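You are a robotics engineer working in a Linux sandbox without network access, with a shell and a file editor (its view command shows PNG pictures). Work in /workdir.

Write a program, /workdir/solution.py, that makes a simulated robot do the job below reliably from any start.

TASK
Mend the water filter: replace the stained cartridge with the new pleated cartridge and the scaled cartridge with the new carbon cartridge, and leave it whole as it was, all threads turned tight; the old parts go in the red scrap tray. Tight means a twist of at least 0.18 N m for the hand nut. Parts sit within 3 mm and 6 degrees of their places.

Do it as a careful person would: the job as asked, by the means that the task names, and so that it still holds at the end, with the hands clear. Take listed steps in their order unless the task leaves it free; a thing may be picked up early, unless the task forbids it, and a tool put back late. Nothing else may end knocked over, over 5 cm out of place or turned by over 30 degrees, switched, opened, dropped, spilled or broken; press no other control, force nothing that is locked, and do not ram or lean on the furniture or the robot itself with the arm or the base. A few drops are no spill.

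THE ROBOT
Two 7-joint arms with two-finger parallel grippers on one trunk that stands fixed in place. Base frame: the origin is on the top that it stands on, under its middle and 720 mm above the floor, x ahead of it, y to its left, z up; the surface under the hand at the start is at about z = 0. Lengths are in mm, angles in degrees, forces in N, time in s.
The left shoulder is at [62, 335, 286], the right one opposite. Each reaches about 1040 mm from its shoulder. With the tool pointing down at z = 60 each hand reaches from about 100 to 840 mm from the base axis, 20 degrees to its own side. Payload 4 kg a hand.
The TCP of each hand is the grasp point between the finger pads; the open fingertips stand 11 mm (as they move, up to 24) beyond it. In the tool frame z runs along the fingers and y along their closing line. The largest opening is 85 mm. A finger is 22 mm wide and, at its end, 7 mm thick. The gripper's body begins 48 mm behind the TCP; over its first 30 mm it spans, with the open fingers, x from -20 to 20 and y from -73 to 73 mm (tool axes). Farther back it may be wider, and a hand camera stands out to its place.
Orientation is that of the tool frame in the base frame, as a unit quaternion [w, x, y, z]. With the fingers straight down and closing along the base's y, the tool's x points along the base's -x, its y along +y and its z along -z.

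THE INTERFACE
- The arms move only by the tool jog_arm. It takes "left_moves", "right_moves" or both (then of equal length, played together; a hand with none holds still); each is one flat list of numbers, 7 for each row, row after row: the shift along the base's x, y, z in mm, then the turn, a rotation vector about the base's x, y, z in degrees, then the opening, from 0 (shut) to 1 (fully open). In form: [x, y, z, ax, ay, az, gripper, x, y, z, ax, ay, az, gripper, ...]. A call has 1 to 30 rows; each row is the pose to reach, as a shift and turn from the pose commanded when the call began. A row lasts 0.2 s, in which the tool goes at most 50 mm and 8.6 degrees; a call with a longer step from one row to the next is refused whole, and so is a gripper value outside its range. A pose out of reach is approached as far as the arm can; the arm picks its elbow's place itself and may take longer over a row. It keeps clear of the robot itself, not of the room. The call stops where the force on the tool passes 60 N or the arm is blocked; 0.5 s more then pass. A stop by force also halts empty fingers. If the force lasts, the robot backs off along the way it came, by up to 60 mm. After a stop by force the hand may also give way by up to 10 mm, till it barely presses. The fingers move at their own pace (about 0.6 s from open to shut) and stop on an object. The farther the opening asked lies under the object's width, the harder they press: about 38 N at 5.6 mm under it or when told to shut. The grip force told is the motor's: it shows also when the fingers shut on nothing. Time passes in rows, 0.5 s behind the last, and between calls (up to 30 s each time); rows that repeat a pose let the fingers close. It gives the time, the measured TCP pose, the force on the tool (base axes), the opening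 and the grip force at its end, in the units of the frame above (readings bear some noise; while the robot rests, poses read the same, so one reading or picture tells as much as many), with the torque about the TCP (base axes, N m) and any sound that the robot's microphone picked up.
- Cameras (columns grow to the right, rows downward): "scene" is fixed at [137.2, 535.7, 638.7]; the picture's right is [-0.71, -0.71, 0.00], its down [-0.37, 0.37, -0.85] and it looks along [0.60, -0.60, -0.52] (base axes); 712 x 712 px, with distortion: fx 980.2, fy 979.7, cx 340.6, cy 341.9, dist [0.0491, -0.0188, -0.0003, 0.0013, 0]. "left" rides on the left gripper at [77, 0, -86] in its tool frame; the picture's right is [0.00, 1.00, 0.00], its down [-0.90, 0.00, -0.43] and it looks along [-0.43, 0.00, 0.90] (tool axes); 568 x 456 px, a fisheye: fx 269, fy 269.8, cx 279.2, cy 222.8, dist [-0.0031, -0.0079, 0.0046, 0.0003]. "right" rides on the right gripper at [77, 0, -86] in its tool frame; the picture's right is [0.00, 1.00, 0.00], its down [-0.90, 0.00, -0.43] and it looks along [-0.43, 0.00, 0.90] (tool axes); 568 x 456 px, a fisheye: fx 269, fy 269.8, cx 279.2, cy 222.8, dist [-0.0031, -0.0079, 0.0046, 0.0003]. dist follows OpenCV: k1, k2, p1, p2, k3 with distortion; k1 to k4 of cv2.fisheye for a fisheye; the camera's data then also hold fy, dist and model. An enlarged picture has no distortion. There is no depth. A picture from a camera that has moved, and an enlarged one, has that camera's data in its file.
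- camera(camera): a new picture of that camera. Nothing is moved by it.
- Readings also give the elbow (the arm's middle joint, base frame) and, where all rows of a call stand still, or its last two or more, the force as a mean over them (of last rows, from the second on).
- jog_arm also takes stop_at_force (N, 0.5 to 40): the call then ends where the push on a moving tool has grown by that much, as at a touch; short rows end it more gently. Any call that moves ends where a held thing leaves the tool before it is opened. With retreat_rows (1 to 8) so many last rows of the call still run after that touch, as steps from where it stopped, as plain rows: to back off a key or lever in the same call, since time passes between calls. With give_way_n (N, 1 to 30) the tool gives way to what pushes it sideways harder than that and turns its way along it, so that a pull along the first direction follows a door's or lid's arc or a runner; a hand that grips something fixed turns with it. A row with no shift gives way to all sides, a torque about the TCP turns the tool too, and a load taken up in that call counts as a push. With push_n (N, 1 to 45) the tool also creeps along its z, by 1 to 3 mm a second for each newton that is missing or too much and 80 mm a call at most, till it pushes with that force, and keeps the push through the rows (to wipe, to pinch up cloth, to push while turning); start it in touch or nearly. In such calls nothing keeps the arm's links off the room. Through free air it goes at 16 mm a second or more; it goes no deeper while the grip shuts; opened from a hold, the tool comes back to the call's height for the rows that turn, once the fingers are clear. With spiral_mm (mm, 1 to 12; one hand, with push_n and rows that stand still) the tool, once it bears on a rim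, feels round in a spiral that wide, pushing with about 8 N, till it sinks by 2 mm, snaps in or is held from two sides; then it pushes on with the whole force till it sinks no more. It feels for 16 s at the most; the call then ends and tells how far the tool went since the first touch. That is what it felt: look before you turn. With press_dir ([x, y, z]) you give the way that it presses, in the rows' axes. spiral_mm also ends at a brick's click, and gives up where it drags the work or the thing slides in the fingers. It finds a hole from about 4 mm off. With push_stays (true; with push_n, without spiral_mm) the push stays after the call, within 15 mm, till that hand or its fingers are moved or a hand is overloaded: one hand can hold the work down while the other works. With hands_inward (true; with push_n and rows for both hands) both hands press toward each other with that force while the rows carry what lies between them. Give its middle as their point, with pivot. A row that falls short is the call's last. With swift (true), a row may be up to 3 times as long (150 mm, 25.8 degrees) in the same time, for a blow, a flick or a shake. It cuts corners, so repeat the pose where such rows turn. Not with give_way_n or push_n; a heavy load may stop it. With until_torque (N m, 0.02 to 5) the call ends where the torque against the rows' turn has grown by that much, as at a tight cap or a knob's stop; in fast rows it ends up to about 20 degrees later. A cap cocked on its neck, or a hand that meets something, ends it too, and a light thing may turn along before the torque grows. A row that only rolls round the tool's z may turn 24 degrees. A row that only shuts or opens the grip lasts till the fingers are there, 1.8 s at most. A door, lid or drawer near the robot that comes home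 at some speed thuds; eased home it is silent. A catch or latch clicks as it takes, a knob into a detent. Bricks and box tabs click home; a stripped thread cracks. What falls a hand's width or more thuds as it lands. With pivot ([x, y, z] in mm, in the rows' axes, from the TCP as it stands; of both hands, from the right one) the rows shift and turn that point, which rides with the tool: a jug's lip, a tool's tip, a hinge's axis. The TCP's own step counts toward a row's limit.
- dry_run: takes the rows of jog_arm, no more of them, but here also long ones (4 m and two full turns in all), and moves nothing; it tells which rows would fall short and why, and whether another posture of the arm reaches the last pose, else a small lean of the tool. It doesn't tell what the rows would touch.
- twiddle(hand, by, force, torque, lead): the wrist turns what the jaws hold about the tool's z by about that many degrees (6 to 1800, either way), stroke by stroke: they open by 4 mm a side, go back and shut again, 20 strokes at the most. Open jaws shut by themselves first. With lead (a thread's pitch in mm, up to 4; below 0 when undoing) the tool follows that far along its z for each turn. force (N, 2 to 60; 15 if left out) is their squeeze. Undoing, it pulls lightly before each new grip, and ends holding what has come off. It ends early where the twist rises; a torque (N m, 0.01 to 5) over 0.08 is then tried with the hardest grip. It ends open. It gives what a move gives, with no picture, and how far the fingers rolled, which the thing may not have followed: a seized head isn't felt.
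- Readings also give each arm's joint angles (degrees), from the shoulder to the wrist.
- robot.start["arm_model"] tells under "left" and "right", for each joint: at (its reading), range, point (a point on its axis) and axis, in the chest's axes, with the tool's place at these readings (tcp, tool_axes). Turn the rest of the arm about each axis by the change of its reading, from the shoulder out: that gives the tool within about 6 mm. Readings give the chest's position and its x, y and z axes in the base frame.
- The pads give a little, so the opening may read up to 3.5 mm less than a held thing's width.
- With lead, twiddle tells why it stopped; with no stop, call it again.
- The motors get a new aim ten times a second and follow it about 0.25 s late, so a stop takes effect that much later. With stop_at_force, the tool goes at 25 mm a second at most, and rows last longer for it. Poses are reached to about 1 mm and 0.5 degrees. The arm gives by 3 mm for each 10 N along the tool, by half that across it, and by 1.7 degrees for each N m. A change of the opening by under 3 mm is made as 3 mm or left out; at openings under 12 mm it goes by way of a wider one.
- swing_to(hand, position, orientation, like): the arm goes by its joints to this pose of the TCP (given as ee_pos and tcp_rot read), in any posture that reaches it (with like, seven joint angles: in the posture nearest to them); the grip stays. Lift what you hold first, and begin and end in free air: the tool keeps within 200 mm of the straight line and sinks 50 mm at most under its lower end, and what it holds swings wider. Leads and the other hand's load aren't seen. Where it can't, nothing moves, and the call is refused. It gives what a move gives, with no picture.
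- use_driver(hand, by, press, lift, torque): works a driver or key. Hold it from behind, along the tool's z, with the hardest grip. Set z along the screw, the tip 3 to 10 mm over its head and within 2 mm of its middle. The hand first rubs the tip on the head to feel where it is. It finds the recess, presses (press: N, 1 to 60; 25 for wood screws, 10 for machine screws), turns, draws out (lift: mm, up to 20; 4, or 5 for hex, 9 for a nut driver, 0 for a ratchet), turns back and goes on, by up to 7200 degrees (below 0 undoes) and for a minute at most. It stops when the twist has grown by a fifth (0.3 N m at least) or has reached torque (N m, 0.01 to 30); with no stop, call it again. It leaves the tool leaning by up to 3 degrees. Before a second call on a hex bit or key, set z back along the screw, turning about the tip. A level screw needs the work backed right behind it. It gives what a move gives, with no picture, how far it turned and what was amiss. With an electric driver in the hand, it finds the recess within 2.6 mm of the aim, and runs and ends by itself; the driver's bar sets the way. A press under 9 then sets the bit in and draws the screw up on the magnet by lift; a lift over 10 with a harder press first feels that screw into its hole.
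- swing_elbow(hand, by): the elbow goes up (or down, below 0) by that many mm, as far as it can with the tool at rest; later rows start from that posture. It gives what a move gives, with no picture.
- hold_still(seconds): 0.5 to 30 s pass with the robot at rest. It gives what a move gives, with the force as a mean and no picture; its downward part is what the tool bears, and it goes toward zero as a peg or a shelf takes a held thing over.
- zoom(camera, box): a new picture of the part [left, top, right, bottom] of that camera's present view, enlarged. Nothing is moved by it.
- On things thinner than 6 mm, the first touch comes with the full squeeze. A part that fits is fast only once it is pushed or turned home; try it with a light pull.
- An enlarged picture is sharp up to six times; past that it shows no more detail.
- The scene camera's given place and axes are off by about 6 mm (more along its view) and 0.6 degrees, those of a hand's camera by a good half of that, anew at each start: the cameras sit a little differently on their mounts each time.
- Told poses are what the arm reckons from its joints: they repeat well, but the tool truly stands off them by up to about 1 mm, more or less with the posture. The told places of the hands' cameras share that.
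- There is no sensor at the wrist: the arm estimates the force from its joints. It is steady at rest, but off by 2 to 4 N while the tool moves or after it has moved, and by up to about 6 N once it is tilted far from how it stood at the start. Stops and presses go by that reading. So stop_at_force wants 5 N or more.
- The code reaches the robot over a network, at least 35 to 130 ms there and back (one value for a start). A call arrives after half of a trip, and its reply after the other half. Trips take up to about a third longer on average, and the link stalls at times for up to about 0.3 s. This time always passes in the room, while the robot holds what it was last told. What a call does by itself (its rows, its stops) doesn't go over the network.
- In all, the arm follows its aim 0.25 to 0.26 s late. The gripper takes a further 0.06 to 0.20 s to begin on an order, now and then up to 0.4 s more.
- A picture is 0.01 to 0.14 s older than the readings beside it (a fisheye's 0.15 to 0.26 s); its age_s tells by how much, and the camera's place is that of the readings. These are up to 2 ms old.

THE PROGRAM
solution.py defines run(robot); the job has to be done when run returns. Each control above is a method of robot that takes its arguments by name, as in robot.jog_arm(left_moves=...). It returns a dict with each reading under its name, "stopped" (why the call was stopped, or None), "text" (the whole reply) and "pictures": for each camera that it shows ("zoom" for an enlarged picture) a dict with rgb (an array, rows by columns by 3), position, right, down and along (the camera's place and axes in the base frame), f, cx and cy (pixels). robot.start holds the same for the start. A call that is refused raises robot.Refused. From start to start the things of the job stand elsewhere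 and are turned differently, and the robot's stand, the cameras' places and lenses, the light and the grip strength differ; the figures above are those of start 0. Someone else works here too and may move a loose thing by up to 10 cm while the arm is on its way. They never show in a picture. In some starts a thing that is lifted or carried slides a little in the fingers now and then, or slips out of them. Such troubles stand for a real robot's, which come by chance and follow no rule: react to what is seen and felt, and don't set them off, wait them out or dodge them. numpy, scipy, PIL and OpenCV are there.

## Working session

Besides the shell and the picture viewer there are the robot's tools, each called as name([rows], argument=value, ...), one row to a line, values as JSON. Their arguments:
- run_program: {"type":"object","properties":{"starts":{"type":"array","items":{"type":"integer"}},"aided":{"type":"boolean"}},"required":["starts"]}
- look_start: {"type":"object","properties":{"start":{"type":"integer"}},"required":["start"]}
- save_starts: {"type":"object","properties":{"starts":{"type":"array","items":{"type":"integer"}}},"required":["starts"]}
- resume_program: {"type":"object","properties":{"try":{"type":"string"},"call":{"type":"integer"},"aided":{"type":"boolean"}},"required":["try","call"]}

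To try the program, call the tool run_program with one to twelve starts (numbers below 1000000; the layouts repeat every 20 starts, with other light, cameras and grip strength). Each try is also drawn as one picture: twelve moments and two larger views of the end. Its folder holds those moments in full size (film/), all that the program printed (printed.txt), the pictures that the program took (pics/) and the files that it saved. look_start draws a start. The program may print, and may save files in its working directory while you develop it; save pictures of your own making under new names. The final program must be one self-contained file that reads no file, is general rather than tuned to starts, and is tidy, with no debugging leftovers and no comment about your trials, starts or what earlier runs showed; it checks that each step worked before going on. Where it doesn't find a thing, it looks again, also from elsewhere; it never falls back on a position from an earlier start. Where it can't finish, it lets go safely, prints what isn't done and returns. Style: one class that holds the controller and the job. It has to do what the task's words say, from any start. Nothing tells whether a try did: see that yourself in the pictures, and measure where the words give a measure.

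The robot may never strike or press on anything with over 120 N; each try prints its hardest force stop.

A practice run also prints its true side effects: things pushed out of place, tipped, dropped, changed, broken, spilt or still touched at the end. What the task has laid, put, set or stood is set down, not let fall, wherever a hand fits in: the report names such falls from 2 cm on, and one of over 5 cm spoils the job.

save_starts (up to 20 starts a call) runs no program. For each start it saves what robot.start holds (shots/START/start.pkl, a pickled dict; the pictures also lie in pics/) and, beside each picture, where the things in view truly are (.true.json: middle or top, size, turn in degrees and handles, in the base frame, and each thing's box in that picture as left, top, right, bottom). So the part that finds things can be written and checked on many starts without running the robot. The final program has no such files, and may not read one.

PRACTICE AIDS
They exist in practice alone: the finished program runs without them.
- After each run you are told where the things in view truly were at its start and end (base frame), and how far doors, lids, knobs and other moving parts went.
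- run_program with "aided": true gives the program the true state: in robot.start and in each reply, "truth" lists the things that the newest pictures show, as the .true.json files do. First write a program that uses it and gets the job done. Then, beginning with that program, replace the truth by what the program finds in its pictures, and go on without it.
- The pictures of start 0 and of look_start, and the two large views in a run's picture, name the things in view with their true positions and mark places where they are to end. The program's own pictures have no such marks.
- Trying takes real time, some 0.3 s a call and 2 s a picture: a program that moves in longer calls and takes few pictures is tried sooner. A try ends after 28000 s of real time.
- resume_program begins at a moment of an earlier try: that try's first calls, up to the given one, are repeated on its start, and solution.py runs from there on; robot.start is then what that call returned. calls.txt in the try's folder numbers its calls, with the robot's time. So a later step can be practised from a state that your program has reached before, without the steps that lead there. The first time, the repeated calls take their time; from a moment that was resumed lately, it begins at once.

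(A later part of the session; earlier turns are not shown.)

```bash
cd /workdir && wc -l dev/main.py dev/wrap.py && sed -n 1,420p dev/main.py
```

```text
  922 dev/main.py
   81 dev/wrap.py
 1003 total
"""Mends the water filter with the left arm, guided by the camera on that hand.

Lengths are in mm, angles in degrees. The hand is placed by its grip point, which lies
on the axis of the part between the pads, by its heading (the side the camera is on)
and by its tilt (how far the fingers point that way instead of straight down).
"""
from types import SimpleNamespace as Record

import cv2
import numpy as np
from scipy.optimize import least_squares
from scipy.spatial.transform import Rotation

# The filter and the things round it; heights are over the table.
BOARD_TOP = 8.0
FOOT_RIM = (55.2, 27.0)                      # radius, height
FOOT_TOP = 30.0
ROD_TIP = 172.0
TIP_RINGS = ((4.0, 170.8), (2.8, ROD_TIP))   # the two edges of the tip's chamfer
THREAD_START = 157.0                         # where the loose nut rests on the rod
PITCH = 1.25
TRAY_HALF, TRAY_FLOOR, TRAY_RIM = np.array([65.0, 50.0]), 12.0, 38.0
TIGHT = 0.25                                 # N m, with a margin over what is asked

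# Colours as log(red / green), log(blue / green), log(brightness), less the board's.
BLUE, GREEN, RED = (-0.28, 0.30, 0.15), (-0.34, -0.82, 0.1), (1.14, -0.1, -0.15)
WHITE, BLACK = (0.14, -0.15, 0.65), (0.2, -0.25, -0.5)
OLIVE, SLATE = (0.03, -0.42, 0.3), (0.08, 0.02, 0.3)

# name: radius, height, seat on the filter, grip height, hand's tilt, colour of the top
PARTS = {
    "hand nut": (17.7, 19.5, 150.0, 19.0, 0, BLACK),
    "sealing collar": (20.0, 15.0, 135.0, 20.0, 0, BLUE),
    "filter bowl": (28.0, 109.0, 30.0, 87.0, 40, None),
    "scaled cartridge": (21.0, 47.0, 85.0, 35.0, 40, OLIVE),
    "stained cartridge": (21.0, 47.0, 38.0, 35.0, 40, SLATE),
    "new pleated cartridge": (21.0, 47.0, 38.0, 35.0, 40, BLUE),
    "new carbon cartridge": (21.0, 47.0, 85.0, 35.0, 40, GREEN),
}

# The arm and the hand.
SHOULDER = np.array([60.0, 330.0, 285.7])
COLUMNS = np.array([[0.0, 0.0], [60.0, -330.0]])      # the trunk and the other arm
UPPER_ARM, FOREARM, HAND = 420.8, 314.3, 317.5
GRIP_POINT = 8.0                             # beyond the TCP
FULL_OPENING = 85.0
PLAY = 16.0                                  # opening over a part's width
CARRY = ROD_TIP + 20                         # underside of a carried part
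SWING = 270.0                                # grip point during swings
TOUCH = 8.0                                  # N
TRIES = 8
FIELD = 160.0                                # half of what a look from high above takes in
AROUND = np.arange(8) * np.pi / 4
SURVEY = (((295, 200, 370), 3), ((320, -30, 380), 15), ((560, 70, 380), 18))   # point, tilt


def unit(angle):
    return np.array([np.cos(np.radians(angle)), np.sin(np.radians(angle))])


def wrap(angle):
    return (angle + 180) % 360 - 180


def frame(head, tilt):
    """Axes of the tool for a heading and a tilt."""
    (ch, sh), (ct, st) = unit(head), unit(tilt)
    return np.array([[ch * ct, sh, ch * st], [sh * ct, -ch, sh * st], [st, 0, -ct]])


def bearing(point):
    """Direction from the shoulder to a point."""
    return np.degrees(np.arctan2(point[1] - SHOULDER[1], point[0] - SHOULDER[0]))


def circles(centre, radii, height, angles):
    """Points on level circles, by angle and radius."""
    x = centre[0] + np.outer(np.cos(angles), radii)
    y = centre[1] + np.outer(np.sin(angles), radii)
    return np.dstack([x, y, np.full_like(x, height)])


def band(step, inner, outer):
    """Kernel that averages over a ring, and the direction of each of its cells."""
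    axis = step * np.arange(-int(outer / step), int(outer / step) + 1)
    x, y = np.meshgrid(axis, axis)
    inside = (np.hypot(x, y) >= inner) & (np.hypot(x, y) <= outer)
    return (inside / inside.sum()).astype(np.float32), np.arctan2(y, x).astype(np.float32)


class FilterJob:
    """LookupError stands for a mishap that calls for another look and another try,
    RuntimeError for one that ends the job."""

    def __init__(self, robot):
        self.robot = robot
        self.now = dict(robot.start)
        self.opening = FULL_OPENING
        self.held = self.hold = None
        self.shunned = []                    # holds that have met something
        self.surveys = 0
        self.camera = robot.start["pictures"]["left"]
        self.mount = self.camera_on_hand(self.camera)
        self.lens = np.zeros(6)              # the camera's shift and turn on its mount
        self.board_colour = self.outline = self.room = None
        self.rod = self.tray = None
        # A part's place is "rod", "board", "tray", "hand" or "lost". Its axis is None while
        # it stands, and the direction from its base to its top while it lies on its side.
        self.parts = {
            name: Record(name=name, radius=radius, height=height, seat=seat, grip=grip, tilt=tilt,
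                         colour=colour, place="lost" if name.startswith("new") else "rod",
                         xy=None, base=seat, axis=None)
            for name, (radius, height, seat, grip, tilt, colour) in PARTS.items()}

    # ------------------------------------------------------------------ moving

    def call(self, control, **arguments):
        try:
            reply = getattr(self.robot, control)(**arguments)
        except self.robot.Refused as refusal:
            raise LookupError(f"{control} was refused: {refusal}") from refusal
        self.now.update(reply)
        part = self.held
        if part and self.now["left_opening"] < 2 * part.radius - 6:
            self.held, part.place, part.xy = None, "lost", self.pose()[0][:2]
            raise LookupError(f"the {part.name} has slipped out of the fingers")
        return reply

    def pose(self):
        """Grip point and axes of the tool."""
        w, x, y, z = self.now["left_tcp_rot"]
        axes = Rotation.from_quat([x, y, z, w]).as_matrix()
        return self.now["left_ee_pos"] + GRIP_POINT * axes[:, 2], axes

    def stance(self):
        """Grip point, heading (within half a turn of the arm's bearing) and tilt."""
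        point, axes = self.pose()
        head = np.degrees(np.arctan2(axes[0, 1], -axes[1, 1]))
        tilt = np.degrees(np.arctan2(axes[:2, 2] @ unit(head), -axes[2, 2]))
        return point, bearing(point) + wrap(head - bearing(point)), tilt

    def follow(self, path, **options):
        """Goes through (point, axes) pairs, one a row. Tells whether it was stopped."""
        for first in range(0, len(path), 22):
            start, start_axes = self.pose()
            rows = []
            for point, axes in path[first:first + 22] + [path[:first + 22][-1]]:
                shift = point - start - GRIP_POINT * (axes[:, 2] - start_axes[:, 2])
                turn = Rotation.from_matrix(axes @ start_axes.T).as_rotvec(degrees=True)
                rows += [*shift, *turn, self.opening / FULL_OPENING]
            if self.call("jog_arm", left_moves=[float(v) for v in rows], **options)["stopped"]:
                return True
        return False

    def move(self, goal, head=None, tilt=None, step=30.0, slack=5.0, **options):
        """Goes straight to a pose, at most step mm a row."""
        start, head0, tilt0 = self.stance()
        way = np.asarray(goal, float) - start
        pan = 0 if head is None else head - head0
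        lean = 0 if tilt is None else tilt - tilt0
        count = int(max(np.linalg.norm(way) / step, np.hypot(pan, lean) / 7)) + 1
        path = [(start + share * way, frame(head0 + share * pan, tilt0 + share * lean))
                for share in np.arange(1, count + 1) / count]
        stopped = self.follow(path, **options)
        if stopped and not options:
            raise LookupError(self.now["stopped"])
        if "out of reach" in self.now["text"] and np.linalg.norm(self.pose()[0] - goal) > slack:
            raise LookupError("the arm fell short")
        return stopped

    def settle(self, goal, head, tilt):
        """Goes to a pose and takes out what is left of the error."""
        self.move(goal, head, tilt)
        for _ in range(3):
            point, head0, tilt0 = self.stance()
            error = np.linalg.norm((point - goal) * [1, 1, 0.5])
            if error < 0.5:
                return
            gain = 1.0 if error > 2 else 0.5
            self.move(point + gain * (goal - point), (head + head0) / 2, (tilt + tilt0) / 2)

    def rise(self, height, step=30.0):
        point = self.pose()[0]
        if point[2] < height - 1:
            self.move([*point[:2], height], step=step, slack=25)

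    def lower(self, xy, height, step=10.0):
        """Goes down feeling for a touch; a touch counts when it is felt twice at one height."""
        touched = np.inf
        while self.move([*xy, height], step=step, stop_at_force=TOUCH):
            level = self.pose()[0][2]
            if level > touched - 2 or level < height + 6:
                return True
            touched = level
            self.rise(level + 3)
        return False

    def set_fingers(self, opening):
        self.opening = min(opening, FULL_OPENING)
        self.call("jog_arm", left_moves=[0.0] * 6 + [self.opening / FULL_OPENING])

    def open_round(self, part):
        self.set_fingers(2 * part.radius + PLAY)

    def close_on(self, part):
        self.set_fingers(0)
        if abs(self.now["left_opening"] - 2 * part.radius) > 3:
            self.open_round(part)
            part.place = "rod" if part.place == "rod" else "lost"
            raise LookupError(f"the fingers did not close on the {part.name}")

    def swing_joints(self, hand, point, axes, angles):
        x, y, z, w = Rotation.from_matrix(axes).as_quat().tolist()
        self.call("swing_to", hand=hand, position=(point - GRIP_POINT * axes[:, 2]).tolist(),
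                  orientation=[w, x, y, z], like=[float(angle) for angle in angles])

    def swing(self, point, head, tilt, branch):
        """Goes to a high pose by the joints, which also puts the elbow back up."""
        self.rise(SWING)
        self.swing_joints("left", point, frame(head, tilt), self.joints(point, head, tilt, branch)[0])

    # ---------------------------------------------------------------- planning

    @staticmethod
    def joints(point, head, tilt, branch):
        """Joint angles with the elbow up and the wrist bent to one side, and their strain."""
        axes = frame(head, tilt)
        wrist = point - HAND * axes[:, 2]
        reach = wrist - SHOULDER
        span = np.linalg.norm(reach)
        if not 280 < span < 728:
            return np.zeros(7), np.inf
        bend = np.arccos((span ** 2 - UPPER_ARM ** 2 - FOREARM ** 2) / (2 * UPPER_ARM * FOREARM))
        lean = np.arccos(reach[2] / span) - np.arcsin(FOREARM * np.sin(bend) / span)
        rest = frame(bearing(wrist), 180 - np.degrees(lean + bend)).T @ axes
        angles = np.degrees([-np.radians(bearing(wrist)), lean, 0, bend,
                             np.arctan2(-branch * rest[1, 2], -branch * rest[0, 2]),
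                             branch * np.arccos(np.clip(rest[2, 2], -1, 1)),
                             np.arctan2(-branch * rest[2, 1], branch * rest[2, 0])])
        apart = np.linalg.norm(COLUMNS - wrist[:2], axis=1).min()
        if np.any(np.abs(angles[4:]) > [160, 110, 160]) or apart < 150:
            return angles, np.inf
        strain = (np.sum((angles[4:] / [130, 110, 130]) ** 4) + (15 / (abs(angles[5]) + 1)) ** 2
                  + ((span - 520) / 210) ** 6 + (160 / apart) ** 6)
        return angles, strain

    def loose_parts(self, spared=None):
        return [part for part in self.parts.values() if part is not spared and part.place in ("board", "tray")]

    @staticmethod
    def bulk(part):
        """An upright cylinder (x, y, radius, top) round a loose part."""
        if part.axis is None:
            return *part.xy, part.radius, part.base + part.height
        return *part.xy, np.hypot(part.radius, part.height / 2), part.base + 2 * part.radius

    def obstacles(self, spared, at_rod=False):
        """Upright cylinders for all that stands about, less one part and, at the rod, the rod."""
        found = [(*self.rod, 80, 32)] + [self.bulk(part) for part in self.loose_parts(spared)]
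        if not at_rod:
            found.append((*self.rod, 29 if self.parts["filter bowl"].place == "rod" else 22, 140))
            found.append((*self.rod, 20, ROD_TIP))
        for share in np.linspace(-1, 1, 17):
            for corner in ((share, 1), (share, -1), (1, share), (-1, share)):
                found.append((*self.in_tray(corner * (TRAY_HALF - 2)), 2, TRAY_RIM))
        return np.array(found)

    def surroundings(self):
        """Cylinders that rise in steps round the board, where the leaflet or a wall may be."""
        found = []
        for a, b in zip(self.outline, np.roll(self.outline, 1, axis=0)):
            out = (a + b) / 2 - self.outline.mean(axis=0)
            found += [(*(point + away * out / np.linalg.norm(out)), 30, top)
                      for point in np.linspace(a, b, int(np.linalg.norm(b - a) / 30))
                      for away, top in ((50, 110), (110, 215), (190, 500))]
        return np.array(found)

    def in_tray(self, offset):
        return self.tray.xy + offset[0] * unit(self.tray.angle) + offset[1] * unit(self.tray.angle + 90)

    def footing(self, xy):
        """The place that a loose part is in at a point, and the level that it stands on."""
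        axes = np.array([unit(self.tray.angle), unit(self.tray.angle + 90)])
        if np.all(np.abs(axes @ (xy - self.tray.xy)) < TRAY_HALF - 10):
            return "tray", TRAY_FLOOR
        if np.linalg.norm(xy - self.rod) < FOOT_RIM[0]:
            return "board", FOOT_TOP
        return "board", BOARD_TOP * self.on_board(*xy)

    @staticmethod
    def clearance(point, head, tilt, opening, obstacles):
        """Least distance from the hand, taken as a set of balls, to the obstacles."""
        gap = opening / 2
        balls = [(x, side * (gap + 4), z, 5) for x in (-7, 7) for side in (-1, 1) for z in (9, -5, -20)]
        balls += [(0, side * (gap + out), z, size) for side in (-1, 1)
                  for out, z, size in ((12, -35, 14), (17, -55, 18))]
        balls += [(0, side * 40, -80, 25) for side in (-1, 1)]
        balls += [(0, 0, z, 47) for z in range(-115, -330, -40)]
        balls += [(80, 0, -103, 22), (55, 0, -173, 38), (-50, 0, -133, 32)]
        balls = np.array(balls)
        centres = point + balls[:, :3] @ frame(head, tilt).T
        aside = np.linalg.norm(centres[:, None, :2] - obstacles[:, :2], axis=2) - obstacles[:, 2]
        above = centres[:, 2:] - obstacles[:, 3]
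        return np.min(np.hypot(np.maximum(aside, 0), np.maximum(above, 0)) - balls[:, 3:])

    def rate(self, part, hold, obstacles):
        """A hold with each posture of the wrist that suits it, and what that costs."""
        opening = 2 * part.radius + PLAY
        room = min(self.clearance(p, hold.head, hold.tilt, opening, obstacles) for p in (hold.point, hold.look))
        cost = hold.cost + (7 / max(room, 2)) ** 2
        cost += 4 * sum(np.linalg.norm(other.point - hold.point) < 30 and abs(other.head - hold.head) < 40
                        for other in self.shunned)
        for branch in (1, -1) if room > 2 else ():
            strain = max(self.joints(p, hold.head, hold.tilt, branch)[1] for p in (
                hold.point, np.array([*hold.point[:2], CARRY + part.grip]), np.array([*hold.look[:2], SWING])))
            if np.isfinite(strain):
                yield Record(**{**vars(hold), "cost": cost + strain}, branch=branch,
                             angles=self.joints(hold.point, hold.head, hold.tilt, branch)[0])

    def holds(self, part, place, xy, base, tilt, cost=0.0):
        """The ways to hold a part that stands at a point. From a hold's look point the camera
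        is over the part, with the fingers clear of it."""
        obstacles = np.vstack([self.obstacles(part, place == "rod"), self.surroundings()])
        top = ROD_TIP if place == "rod" else base + part.height
        found = []
        for head in bearing(xy) + np.arange(-150, 151, 15):
            hold = Record(point=np.array([*xy, base + part.grip]), head=head, tilt=tilt, upright=tilt, cost=cost,
                          look=np.array([*(xy - (0 if tilt else 70) * unit(head)), top + 40]))
            found += self.rate(part, hold, obstacles)
        return found

    def lying_holds(self, part):
        """The ways to hold a lying part so that a quarter turn of the hand stands it up."""
        obstacles = np.vstack([self.obstacles(part), self.surroundings(), [*part.xy, 500, part.base]])
        found = []
        for axis in (part.axis, part.axis + 180) if part.colour else (part.axis,):
            point = np.array([*(part.xy + (part.grip - part.height / 2) * unit(axis)), part.base + part.radius + 3])
            for tilt in (-45, -30, -15, 30, 45, 60):
                head = bearing(point) + wrap(axis + 180 * (tilt > 0) - bearing(point))
                hold = Record(point=point, head=head, tilt=tilt, upright=tilt - 90 * np.sign(tilt), cost=0.0,
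                              look=point + [0, 0, 70])
                found += self.rate(part, hold, obstacles)
        return found

    def parking(self, part):
        """Free places on the board, best first, each with its cost."""
        x, y = self.room.x[::5, ::5].ravel(), self.room.y[::5, ::5].ravel()
        spots, free = np.c_[x, y], self.room.free[::5, ::5].ravel()
        cost = np.linalg.norm(spots - self.rod, axis=1) / 300
        for ox, oy, radius, top in self.obstacles(part):
            gap = np.hypot(x - ox, y - oy) - radius
            free = np.minimum(free, gap)
            cost = np.maximum(cost, 3 * (1 - gap / (60 + max(0.6 * top, part.height * (radius > 5)))))
        cost += (45 / np.maximum(free, 1)) ** 3
        cost += np.maximum(0, np.linalg.norm(spots - SHOULDER[:2], axis=1) - 580 - 3 * part.tilt) / 40
        for other in [*self.loose_parts(part), self.tray]:      # nothing is to be carried over another thing
            apart = np.angle((spots - self.rod) @ [1, 1j] / ((other.xy - self.rod) @ [1, 1j]), deg=True)
            cost += 0.8 * np.exp(-(apart / 16) ** 2)
        for other in self.shunned:
            cost += 4 * (np.linalg.norm(spots - other.point[:2], axis=1) < 60)
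        return [(spots[i], cost[i]) for i in np.argsort(cost)[:12] if free[i] > part.radius + 10]

    def tray_spots(self, part):
        """Free places in the tray for a cartridge, each with its cost."""
        others = [self.bulk(other) for other in self.loose_parts(part)]
        found = []
        for offset in [(x, y) for x in (-36, -28, 28, 36) for y in (-18, -8, 0, 8, 18)]:
            xy = self.in_tray(offset)
            gap = min(*(TRAY_HALF - np.abs(offset) - 4), 40,
                      *(np.linalg.norm(xy - other[:2]) - other[2] for other in others)) - part.radius
            if gap > 2:
                found.append((xy, 6 / gap))
        return found

    def plan(self, part, starts, goal):
        """The cheapest pair of holds between which the part can be carried to its goal."""
        if goal == "rod":
            spots, level = [(self.rod, 0.0)], part.seat
        elif goal == "tray":
            spots, level = self.tray_spots(part), TRAY_FLOOR
        else:
            spots, level = self.parking(part), BOARD_TOP
        ends = [hold for tilt in {hold.upright for hold in starts} for xy, cost in spots
                for hold in self.holds(part, goal, xy, level, tilt, cost)]
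        pairs = [(a.cost + b.cost + np.abs(a.angles - b.angles).max() / 150, a, b)
                 for a in starts for b in ends if a.branch == b.branch and a.upright == b.tilt]
        for _, a, b in sorted(pairs, key=lambda pair: pair[0]):
            poses = np.linspace([*a.point[:2], a.head, a.tilt], [*b.point[:2], b.head, b.tilt], 9)
            way = [self.joints(np.array([x, y, CARRY + part.grip]), head, tilt, a.branch)
                   for x, y, head, tilt in poses]
            if max(strain for _, strain in way[2:]) < 6 and np.abs(
                    np.diff([angles for angles, _ in way], axis=0)).max() < 45:
                return a, b
        raise RuntimeError(f"there is no clear way to bring the {part.name} to the {goal}")

    # ------------------------------------------------------------------ seeing

    def camera_on_hand(self, picture):
        point, axes = self.pose()
        return Record(position=(picture["position"] - point) @ axes,
                      axes=np.array([picture[k] for k in ("right", "down", "along")]) @ axes)

    def project(self, picture, points, lens=None):
        """Pixels at which points of the base frame show, and the slopes of their rays."""
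        lens = self.lens if lens is None else lens
        axes = np.array([picture[k] for k in ("right", "down", "along")])
        local = (np.asarray(points, float) - picture["position"]) @ axes.T - lens[:3]
        local = local @ Rotation.from_rotvec(lens[3:], degrees=True).as_matrix()
        slope = local[..., :2] / np.maximum(local[..., 2:], 1e-3)
        bent = slope
        if picture.get("model") == "fisheye":
            size = np.maximum(np.linalg.norm(slope, axis=-1, keepdims=True), 1e-9)
            angle = np.arctan(size)
            bent = slope / size * angle * np.polyval([*picture["dist"][::-1], 1], angle ** 2)
        return bent * [picture["f"], picture.get("fy", picture["f"])] + [picture["cx"], picture["cy"]], slope

    def shoot(self, points=None):
        """A picture of the whole view or, enlarged, of the given points."""
        if points is None:
            picture = dict(self.call("camera", camera="left")["pictures"]["left"])
```

```bash
cd /workdir && sed -n 420,922p dev/main.py
```

```text
            picture = dict(self.call("camera", camera="left")["pictures"]["left"])
        else:
            point, axes = self.pose()
            right, down, along = self.mount.axes @ axes.T
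            view = dict(self.camera, position=point + axes @ self.mount.position,
                        right=right, down=down, along=along)
            pixels = self.project(view, np.reshape(points, (-1, 3)))[0]
            size = np.array(self.camera["rgb"].shape[1::-1])
            half = np.clip(np.ptp(pixels, axis=0).max() / 2, 40, size[1] / 2 - 1)
            middle = np.clip((pixels.min(axis=0) + pixels.max(axis=0)) / 2, half, size - half - 1)
            box = [int(v) for v in (*(middle - half), *(middle + half))]
            picture = dict(self.call("zoom", camera="left", box=box)["pictures"]["zoom"])
        red, green, blue = np.moveaxis(np.log(picture["rgb"].astype(np.float32) + 6), 2, 0)
        picture["tones"] = np.dstack([red - green, blue - green, (red + green + blue) / 3])
        return picture

    def sample(self, picture, points, blur=0.0):
        """Colours at a grid of points, and which of the points the picture shows."""
        pixels, slope = self.project(picture, points)
        tones = cv2.GaussianBlur(picture["tones"], (0, 0), blur) if blur > 0.4 else picture["tones"]
        shown = np.all((pixels > 1) & (pixels < np.array(tones.shape[1::-1]) - 2), axis=-1)
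        if picture.get("model") == "fisheye":
            shown &= (np.linalg.norm(slope, axis=-1) < 1.5) & (slope[..., 1] < 0.12)
        pixels = np.clip(pixels, -5, 5000).astype(np.float32)
        return cv2.remap(tones, pixels, None, cv2.INTER_LINEAR, borderMode=cv2.BORDER_REPLICATE), shown

    def flatten(self, picture, centre, height, half, step):
        """What the picture shows on a level plane, as a map."""
        axis = step * np.arange(-int(half / step), int(half / step) + 1)
        x, y = np.meshgrid(centre[0] + axis, centre[1] + axis)
        shrink = step * picture["f"] / max(picture["position"][2] - height, 20)
        tones, shown = self.sample(picture, np.dstack([x, y, np.full_like(x, height)]), 0.5 * shrink)
        return Record(x=x, y=y, step=step, tones=tones, shown=shown)

    def likeness(self, tones, colour):
        """How much each cell looks like a colour, from 0 to 1."""
        colour = np.array(colour)
        spread = 0.09 + 0.22 * np.hypot(*colour[:2])
        apart = (tones - self.board_colour - colour) / [spread, spread, 0.7]
        return np.exp(-0.5 * np.sum(apart ** 2, axis=-1)).astype(np.float32)

    @staticmethod
    def ring_score(plan, radii):
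        """For each cell, the share of the circles round it that runs along an edge."""
        smooth = cv2.GaussianBlur(plan.tones, (0, 0), 1.0)
        dy, dx = np.gradient(smooth, axis=(0, 1))
        xx, yy, xy = (np.sum(a * b, axis=2) * plan.shown for a, b in ((dx, dx), (dy, dy), (dx, dy)))
        energy = xx + yy + 4 * np.median((xx + yy)[plan.shown]) + 1e-9
        score = 0
        for radius in radii:
            kernel, angle = band(plan.step, radius - plan.step, radius + plan.step)
            score += cv2.filter2D(((xx - yy) / energy).astype(np.float32), -1, kernel * np.cos(2 * angle))
            score += cv2.filter2D((2 * xy / energy).astype(np.float32), -1, kernel * np.sin(2 * angle))
        return score / len(radii)

    def disc_score(self, plan, radius, colour):
        """For each cell, how well a disc of a colour round it stands out."""
        alike = self.likeness(plan.tones, colour) * plan.shown
        inside = cv2.filter2D(alike, -1, band(plan.step, 0.55 * radius, 0.9 * radius)[0])
        return inside - cv2.filter2D(alike, -1, band(plan.step, 1.1 * radius, 1.45 * radius)[0])

    def trace(self, picture, centre, rings, lobes=0):
        """Fits concentric level circles (radius, height) to the edges near them."""
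        angles = np.linspace(0, 2 * np.pi, 120, endpoint=False)
        shape = [np.ones_like(angles)] + [f(lobes * angles) for f in (np.cos, np.sin) if lobes]
        design = np.hstack([np.tile(np.c_[np.cos(angles), np.sin(angles)], (len(rings), 1)),
                            np.kron(np.eye(len(rings)), np.transpose(shape))])
        width = 0.35 + 0.06 * rings[0][0] + 0.2 * lobes
        offsets = np.linspace(-width, width, 41)
        centre = np.array(centre, float)
        for _ in range(2):
            edges = []
            for radius, height in rings:
                tones, shown = self.sample(picture, circles(centre, radius + offsets, height, angles), 1.0)
                change = np.linalg.norm(np.gradient(cv2.blur(tones, (3, 3)), axis=1), axis=2)
                best = np.argmax(change * np.exp(-0.7 * (offsets / width) ** 2), axis=1)
                edges.append(np.where(shown.all(axis=1), offsets[best], 10 * width))
            edges, fit = np.concatenate(edges), np.zeros(design.shape[1])
            for scale in width * np.array([1.5, 1.0, 0.7, 0.5, 0.35, 0.25, 0.25]):
                weight = np.maximum(0, 1 - ((edges - design @ fit) / scale) ** 2)
                fit = np.linalg.lstsq(design * weight[:, None], edges * weight, rcond=None)[0]
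            centre += fit[:2]
        return Record(xy=centre, radius=rings[0][0] + fit[2], support=np.mean(weight > 0.3))

    def measure(self, picture, guess, reach, rings, colour=None, lobes=0):
        """Finds concentric circles within reach of a guess; None where they do not show."""
        radius, height = rings[0]
        step = max(radius / (12 if lobes else 36), 0.7 * (picture["position"][2] - height) / picture["f"])
        plan = self.flatten(picture, guess, height, reach + 1.5 * radius, step)
        if not plan.shown.any():
            return None
        score = self.ring_score(plan, [ring[0] for ring in rings])
        if colour:
            score = (score + self.disc_score(plan, radius, colour)) / 2
        score[np.hypot(plan.x - guess[0], plan.y - guess[1]) > reach] = -1
        best = np.unravel_index(np.argmax(score), score.shape)
        found = self.trace(picture, (plan.x[best], plan.y[best]), rings, lobes)
        found.score = score[best]
        return found if found.score > 0.25 and found.support > 0.35 else None

    def measure_top(self, picture, part, xy, base, reach):
        knurled = part.colour is BLACK
        rings = [(part.radius - 0.7 * knurled, base + part.height - 0.7)]
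        return self.measure(picture, xy, reach, rings, part.colour, 8 * knurled)

    def sight_part(self, part, xy, base, reach):
        """Takes an enlarged picture of a standing part's top and measures it."""
        picture = self.shoot(circles(xy, [reach + 1.2 * part.radius], base + part.height, AROUND))
        return self.measure_top(picture, part, xy, base, reach)

    def sight_rod(self, reach=12):
        """Measures where the rod stands: first by the rim of the foot, then by its own tip."""
        picture = self.shoot([circles(self.rod, [FOOT_RIM[0] + reach], FOOT_RIM[1], AROUND),
                              circles(self.rod, [4 + reach], ROD_TIP, AROUND)])
        rim = self.measure(picture, self.rod, reach, [FOOT_RIM])
        tip = rim and self.measure(picture, rim.xy, 3.5, TIP_RINGS)
        if not tip:
            raise LookupError("the rod is not where it was")
        self.rod = tip.xy
        return picture, rim, tip

    def on_board(self, x, y):
        corners = self.outline
        sides = [(x - a[0]) * (b[1] - a[1]) - (y - a[1]) * (b[0] - a[0]) > 0
                 for a, b in zip(corners, np.roll(corners, 1, axis=0))]
        return np.all(sides, axis=0) | ~np.any(sides, axis=0)

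    def search(self, picture, centre, half, radius, height, colour, spared=None):
        """The best match for a round top that belongs to none of the other parts."""
        plan = self.flatten(picture, centre, height, half, 1.0 if half < 200 else 2.0)
        score = self.ring_score(plan, [radius])
        if colour:
            score = (score + self.disc_score(plan, radius, colour)) / 2
        score -= 0.15 * ~self.on_board(plan.x, plan.y)
        eye = np.array(picture["position"])
        for other in self.parts.values() if spared else ():
            if other is not spared and other.place in ("rod", "board", "tray"):
                xy = self.rod if other.place == "rod" else other.xy
                x, y = eye[:2] + (xy - eye[:2]) * (eye[2] - height) / (eye[2] - other.base - other.height)
                score[np.hypot(plan.x - x, plan.y - y) < 15] = 0
        cell = np.unravel_index(np.argmax(score), score.shape)
        return Record(score=score[cell], xy=np.array([plan.x[cell], plan.y[cell]]))

    def search_board(self, pictures, *top, spared=None):
        """Where a round top (radius, height, colour) shows best on or near the board, or None."""
        middle, half = self.outline.mean(axis=0), np.ptp(self.outline, axis=0).max() / 2 + 120
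        best = max((self.search(picture, middle, half, *top, spared) for picture in pictures),
                   key=lambda found: found.score)
        return best.xy if best.score > 0.35 else None

    def find_tray(self, picture):
        """The tray's middle and long axis from its red outline, or None."""
        middle, half = self.outline.mean(axis=0), np.ptp(self.outline, axis=0).max() / 2 + 120
        plan = self.flatten(picture, middle, TRAY_RIM, half, 1.5)
        red = (plan.tones[..., 0] - self.board_colour[0] > 0.55) & plan.shown
        red &= plan.tones[..., 0] - plan.tones[..., 1] - self.board_colour[0] + self.board_colour[1] > 0.55
        count, labels, stats, _ = cv2.connectedComponentsWithStats(red.astype(np.uint8))
        if count < 2:
            return None
        blob = labels == 1 + np.argmax(stats[1:, cv2.CC_STAT_AREA])
        centre, size, angle = cv2.minAreaRect(np.c_[plan.x[blob], plan.y[blob]].astype(np.float32))
        if size[0] < size[1]:
            size, angle = size[::-1], angle + 90
        excess = np.array(size) / 2 - TRAY_HALF
        if np.any(excess < -4) or np.any(excess > 12):
            return None
        axes = np.array([unit(angle), unit(angle + 90)])
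        away = axes @ (centre - np.array(picture["position"][:2]))
        shift = np.sign(away) * excess * (np.abs(away) > TRAY_HALF)      # the near wall shows too
        return Record(xy=centre + shift @ axes, angle=angle, distance=np.linalg.norm(away))

    def map_board(self, pictures):
        """Learns the board's colour, its outline and where it is bare."""
        plans = [self.flatten(picture, (520, 0), BOARD_TOP, 520, 3.0) for picture in pictures]
        tones = np.vstack([plan.tones[plan.shown] for plan in plans])
        blueness = tones[:, 1] - tones[:, 0] - 0.5 * tones[:, 2]
        self.board_colour = np.median(tones[blueness > np.percentile(blueness, 80)], axis=0)
        bare = np.any([(np.linalg.norm((plan.tones - self.board_colour) / [1, 1, 5], axis=2) < 0.13)
                       & plan.shown for plan in plans], axis=0)
        bare = cv2.morphologyEx(bare.astype(np.uint8), cv2.MORPH_CLOSE, np.ones((3, 3)))
        bare = cv2.morphologyEx(bare, cv2.MORPH_OPEN, np.ones((7, 7)))
        _, labels, stats, _ = cv2.connectedComponentsWithStats(bare)
        bare = labels == 1 + np.argmax(stats[1:, cv2.CC_STAT_AREA])
        x, y = plans[0].x, plans[0].y
        self.outline = cv2.boxPoints(cv2.minAreaRect(np.c_[x[bare], y[bare]].astype(np.float32)))
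        self.room = Record(x=x, y=y, free=3.0 * cv2.distanceTransform(bare.astype(np.uint8), cv2.DIST_L2, 5))

    def survey(self):
        """Pictures of the table from several high places, other ones each time."""
        shift = 40 * unit(137 * self.surveys) if self.surveys else np.zeros(2)
        self.surveys += 1
        pictures = []
        for point, tilt in SURVEY:
            point = np.array(point) + [*shift, 0]
            self.swing(point, bearing(point), tilt, 1)
            pictures.append(self.shoot())
        return pictures

    def overlook(self, xy):
        """An enlarged picture of a place from high above; None where the arm cannot look."""
        head = bearing(xy)
        views = [(np.array([*(xy - (70 + 3 * tilt) * unit(head)), 300]), tilt) for tilt in range(0, 50, 10)]
        costs = [self.joints(point, head, tilt, 1)[1] + tilt / 60 for point, tilt in views]
        point, tilt = views[np.argmin(costs)]
        if min(costs) > 10 or self.clearance(point, head, tilt, FULL_OPENING, self.surroundings()) < 0:
            return None
        self.swing(point, head, tilt, 1)
        return self.shoot(circles(xy, [FIELD], BOARD_TOP, AROUND))

    def scan(self, xy):
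        """Pictures from over a place and then from all round it, each with its middle."""
        for centre in [xy] + [xy + 1.3 * FIELD * unit(angle) for angle in range(0, 360, 45)]:
            picture = self.overlook(centre)
            if picture:
                self.tray = self.find_tray(picture) or self.tray
                yield picture, centre

    def locate_filter(self):
        for picture, centre in self.scan(self.rod):
            found = self.search(picture, centre, FIELD, *FOOT_RIM, WHITE)
            if found.score > 0.4:
                self.rod = found.xy
                return
        raise LookupError("the filter is not to be seen")

    def find_lying(self, picture, centre, part):
        return None

    def locate(self, part):
        """Finds a part that may be on the rod, or standing or lying anywhere near its last place."""
        part.place, rest = "lost", THREAD_START if part.colour is BLACK else part.seat
        over_rod = np.linalg.norm(part.xy - self.rod) < 40
        for picture, centre in self.scan(part.xy):
            found = over_rod and self.measure_top(picture, part, self.rod, rest, 5)
            if found and found.score > 0.5:
                part.place, part.base, part.axis = "rod", rest, None
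                return
            found = self.search(picture, centre, FIELD, part.radius, BOARD_TOP + part.height, part.colour, part)
            found = self.measure_top(picture, part, found.xy, self.footing(found.xy)[1], 10)
            if found and found.score > 0.5:
                found.axis = None
            else:
                found = self.find_lying(picture, centre, part)
            if found:
                part.xy, part.axis = found.xy, found.axis
                part.place, part.base = self.footing(found.xy)
                return
        raise RuntimeError(f"the {part.name} is not to be found")

    def calibrate(self):
        """Works out how the camera sits on the hand from views of the rod from all round."""
        sightings = []
        for turn, back, height in ((0, 70, 260), (-100, 70, 215), (100, 70, 215), (0, 70, 215), (0, 0, 215)):
            head = bearing(self.rod) + turn
            self.move([*(self.rod - back * unit(head)), height], head, 0)
            picture, rim, tip = self.sight_rod()
            for found, level, doubt in ((tip, ROD_TIP, 0.2), (rim, FOOT_RIM[1], 0.4 if back else 2.0)):
                scale = (picture["position"][2] - level) / picture["f"] / doubt
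                sightings.append((picture, level, self.project(picture, [*found.xy, level])[0], scale))

        def misfit(values):
            seen = [(self.project(picture, [*values[6:], level], values[:6])[0] - pixel) * scale
                    for picture, level, pixel, scale in sightings]
            return np.concatenate([*seen, values[:3] / 3, values[3:6] / 0.4])

        fit = least_squares(misfit, [*self.lens, *self.rod], loss="soft_l1")
        self.lens, self.rod = fit.x[:6], fit.x[6:]

    # ---------------------------------------------------------------- handling

    def reach(self, xy, height):
        if self.lower(xy, height):
            self.shunned.append(self.hold)
            raise LookupError("the hand met something on its way down")

    def approach(self, part, goal):
        """Looks at a part closely and brings the open fingers down round it."""
        if part.place == "rod":
            part.xy = self.rod
        starts = (self.holds(part, part.place, part.xy, part.base, part.tilt) if part.axis is None
                  else self.lying_holds(part))
        hold = self.hold = self.plan(part, starts, goal)[0]
        self.rise(SWING)
        self.open_round(part)
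        self.swing([*hold.look[:2], SWING], hold.head, hold.tilt, hold.branch)
        self.reach(hold.look[:2], hold.look[2])
        if part.place == "rod":
            hold.point[:2] = self.sight_rod()[2].xy
        elif part.axis is None:
            found = self.sight_part(part, part.xy, part.base, 15)
            if not found:
                part.place = "lost"
                raise LookupError(f"the {part.name} is not where it was")
            hold.point[:2] = found.xy
        self.settle(np.array([*hold.point[:2], hold.look[2] - 10]), hold.head, hold.tilt)
        self.reach(hold.point[:2], hold.point[2])
        self.settle(hold.point, hold.head, hold.tilt)

    def pick(self, part, goal):
        self.approach(part, goal)
        if part.place == "rod" and part.colour is BLACK:
            self.unscrew(part)
        self.close_on(part)
        step = 12 if part.place == "rod" else 25
        self.held, part.place = part, "hand"
        self.rise(CARRY + part.grip, step)

    def put(self, part, goal):
        self.rise(CARRY + part.grip, 12)
        point, head, tilt = self.stance()
        start = Record(point=point, head=head, tilt=tilt, upright=self.hold.upright, cost=0.0,
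                       branch=np.sign(self.now["left_joint angles"][5]))
        start.angles = self.joints(point, head, tilt, start.branch)[0]
        hold = self.hold = self.plan(part, [start], goal)[1]
        if goal == "rod":
            self.thread_on(part, hold)
        else:
            self.set_down(part, hold)
        self.held, part.place, part.axis = None, goal, None
        part.xy, part.base = self.pose()[0][:2], hold.point[2] - part.grip
        self.set_fingers(2 * part.radius + (10 if goal == "tray" else PLAY))
        self.rise(hold.look[2], 15)
        if goal == "rod":
            self.move(hold.look, hold.head, hold.tilt)
            if np.linalg.norm(self.sight_rod()[2].xy - part.xy) > 6:
                part.place = "lost"
                raise LookupError(f"the {part.name} has missed the rod")
        else:
            self.locate(part)

    def set_down(self, part, hold):
        xy, level = hold.point[:2], hold.point[2]
        self.move([*xy, CARRY + part.grip], hold.head, hold.tilt, step=25)
        if not self.lower(xy, level + 10):
            self.lower(xy, level - 12, step=2)
        if self.pose()[0][2] > level + 14:
            self.shunned.append(hold)
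            raise LookupError(f"something is in the way of the {part.name}")

    def thread_on(self, part, hold):
        """Brings the held part over the rod and slides it down to its seat."""
        height = CARRY + part.grip
        aside = 48 if "cartridge" in part.name else 72
        self.move([*(self.rod - aside * unit(hold.head)), height], hold.head, hold.tilt, step=25)
        xy, point = self.sight_rod()[2].xy, self.pose()[0]
        found = "cartridge" in part.name and self.sight_part(part, point[:2], point[2] - part.grip, 8)
        if found and found.support > 0.65:
            xy = xy + point[:2] - found.xy
        self.settle(np.array([*xy, height]), hold.head, hold.tilt)
        level = part.grip + (THREAD_START if part.colour is BLACK else part.seat)
        for attempt in range(3):
            if attempt:
                self.call("jog_arm", left_moves=[0.0] * 7, push_n=10, spiral_mm=4, press_dir=[0, 0, -1])
                xy = self.pose()[0][:2]
            if self.pose()[0][2] > level + 2.5:
                self.lower(xy, level - 6, step=2.5)
            if abs(self.pose()[0][2] - level) < 2.5 + 1.5 * (self.pose()[0][2] < level):
                hold.point[2] = level
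                return
        raise LookupError(f"the {part.name} does not go home on the rod")

    def half_turn(self, nut, way, **options):
        """Spins the nut down (way 1) or up (way -1) its thread. Tells why that stopped, if it did."""
        self.settle(np.array([*self.rod, nut.base + nut.grip]), bearing(self.rod) + 85 * way, 0)
        reply = self.call("twiddle", hand="left", by=180 * way, lead=PITCH * way, **options)
        nut.base = np.clip(nut.base - way * PITCH / 2, nut.seat, THREAD_START)
        return reply["stopped"] or ""

    def wrench(self, nut, angle):
        """Turns the nut anticlockwise while pressing the filter down, so that it cannot turn along.
        Gives the twist that the nut bore at the end."""
        level = nut.base + nut.grip + 1
        self.settle(np.array([*self.rod, level]), bearing(self.rod), 0)
        self.close_on(nut)
        count = int(abs(angle) / 4) + 1
        rows = [float(v) for i in range(1, count + 1) for v in (0, 0, 0, 0, 0, angle * i / count, 0)]
        strained = self.call("jog_arm", left_moves=rows, push_n=12)["left_moment"][2]
        self.open_round(nut)
        twist = strained - self.now["left_moment"][2]
        self.rise(level + 12)
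        return twist

    def unscrew(self, nut):
        if nut.base < THREAD_START:
            self.wrench(nut, 60)
        for _ in range(20):
            stop = self.half_turn(nut, -1)
            if "come off" in stop:
                return
            if "hold nothing" in stop:
                break
        raise LookupError("the hand nut does not come off")

    def fasten(self):
        """Runs the nut down its thread and tightens it till the twist has twice been felt."""
        nut = self.parts["hand nut"]
        self.approach(nut, "rod")
        for _ in range(18):
            if self.half_turn(nut, 1, torque=0.2):
                break
        twists = []
        while sum(twist > TIGHT for twist in twists) < 2:
            if len(twists) > 15 or (len(twists) > 5 and max(twists[-4:]) < 0.1):
                raise LookupError("the hand nut is not getting tight")
            twists.append(self.wrench(nut, -25 if twists and twists[-1] < 0.1 else -15))
        self.rise(ROD_TIP + 45)

    # ----------------------------------------------------------------- the job

    def take_stock(self):
        """Puts the idle arm out of the way and finds the board and all that is on it."""
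        self.swing_joints("right", [557, -197, 892], frame(15, 80), [15, 0, 0, 40, 0, 60, 0])
        pictures = self.survey()
        self.map_board(pictures)
        rod = self.search_board(pictures, *FOOT_RIM, WHITE)
        trays = [tray for tray in map(self.find_tray, pictures) if tray]
        if rod is None or not trays:
            raise LookupError("the filter or the tray is not to be seen")
        self.rod, self.tray = rod, min(trays, key=lambda tray: tray.distance)
        for part in self.parts.values():
            if part.place == "lost":
                xy = self.search_board(pictures, part.radius, BOARD_TOP + part.height, part.colour, spared=part)
                part.xy = self.outline.mean(axis=0) if xy is None else xy
                if xy is None:
                    self.locate(part)
                else:
                    part.place, part.base = self.footing(xy)

    def tell_apart(self):
        """Sees which of the old cartridges is the upper one; the new ones take the same seats."""
        picture, _ = next(self.scan(self.rod))
        scaled, stained = self.parts["scaled cartridge"], self.parts["stained cartridge"]
        tones = self.sample(picture, circles(self.rod, [11, 14, 17], scaled.seat + scaled.height, AROUND))[0]
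        if np.median(self.likeness(tones, stained.colour)) > np.median(self.likeness(tones, scaled.colour)):
            scaled.base, stained.base = stained.base, scaled.base
        for old, new in ((stained, "new pleated cartridge"), (scaled, "new carbon cartridge")):
            old.seat = self.parts[new].seat = old.base

    def arrived(self, part, goal):
        if goal == "board":
            return part.place == goal and part.axis is None and np.linalg.norm(part.xy - self.rod) > 110
        return part.place == goal

    def carry(self, part, goal):
        self.pick(part, goal)
        self.put(part, goal)

    def bring(self, part, goal):
        """Takes a part from wherever it is to the board, the tray or the rod. One that lies, or
        has fallen on to the rod, is first stood on the board to be gripped afresh."""
        if part.place == goal == "rod" or (part.axis is not None and not self.arrived(part, goal)):
            self.carry(part, "board")
        if part.axis is None and not self.arrived(part, goal):
            self.carry(part, goal)
        if not self.arrived(part, goal):
            raise LookupError(f"the {part.name} has not ended where it was put")

    def recover(self):
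        """Empties the hand and finds again what may have been moved or dropped."""
        if self.held:
            self.put(self.held, "board")
        if self.now["left_opening"] < 45:
            self.set_fingers(55)
        self.rise(SWING)
        if self.rod is not None:
            self.locate_filter()
            for part in self.parts.values():
                if part.place == "lost":
                    self.locate(part)

    def persist(self, step, *arguments):
        for attempt in range(TRIES):
            try:
                if attempt:
                    self.recover()
                return step(*arguments)
            except LookupError as mishap:
                trouble = mishap
                print(f"Trying again: {mishap}.")
        raise RuntimeError(trouble)

    def mend(self):
        cover = [self.parts[name] for name in ("hand nut", "sealing collar", "filter bowl")]
        old = [self.parts[name] for name in ("scaled cartridge", "stained cartridge")]
        new = [self.parts[name] for name in ("new pleated cartridge", "new carbon cartridge")]
        self.persist(self.take_stock)
        self.persist(self.calibrate)
        for part in cover:
            self.persist(self.bring, part, "board")
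        self.persist(self.tell_apart)
        for part in sorted(old, key=lambda part: -part.seat):
            self.persist(self.bring, part, "tray")
        for part in sorted(new, key=lambda part: part.seat) + cover[::-1]:
            self.persist(self.bring, part, "rod")
        self.persist(self.fasten)

    def run(self):
        self.mend()
        self.rise(SWING)


def run(robot):
    FilterJob(robot).run()
```

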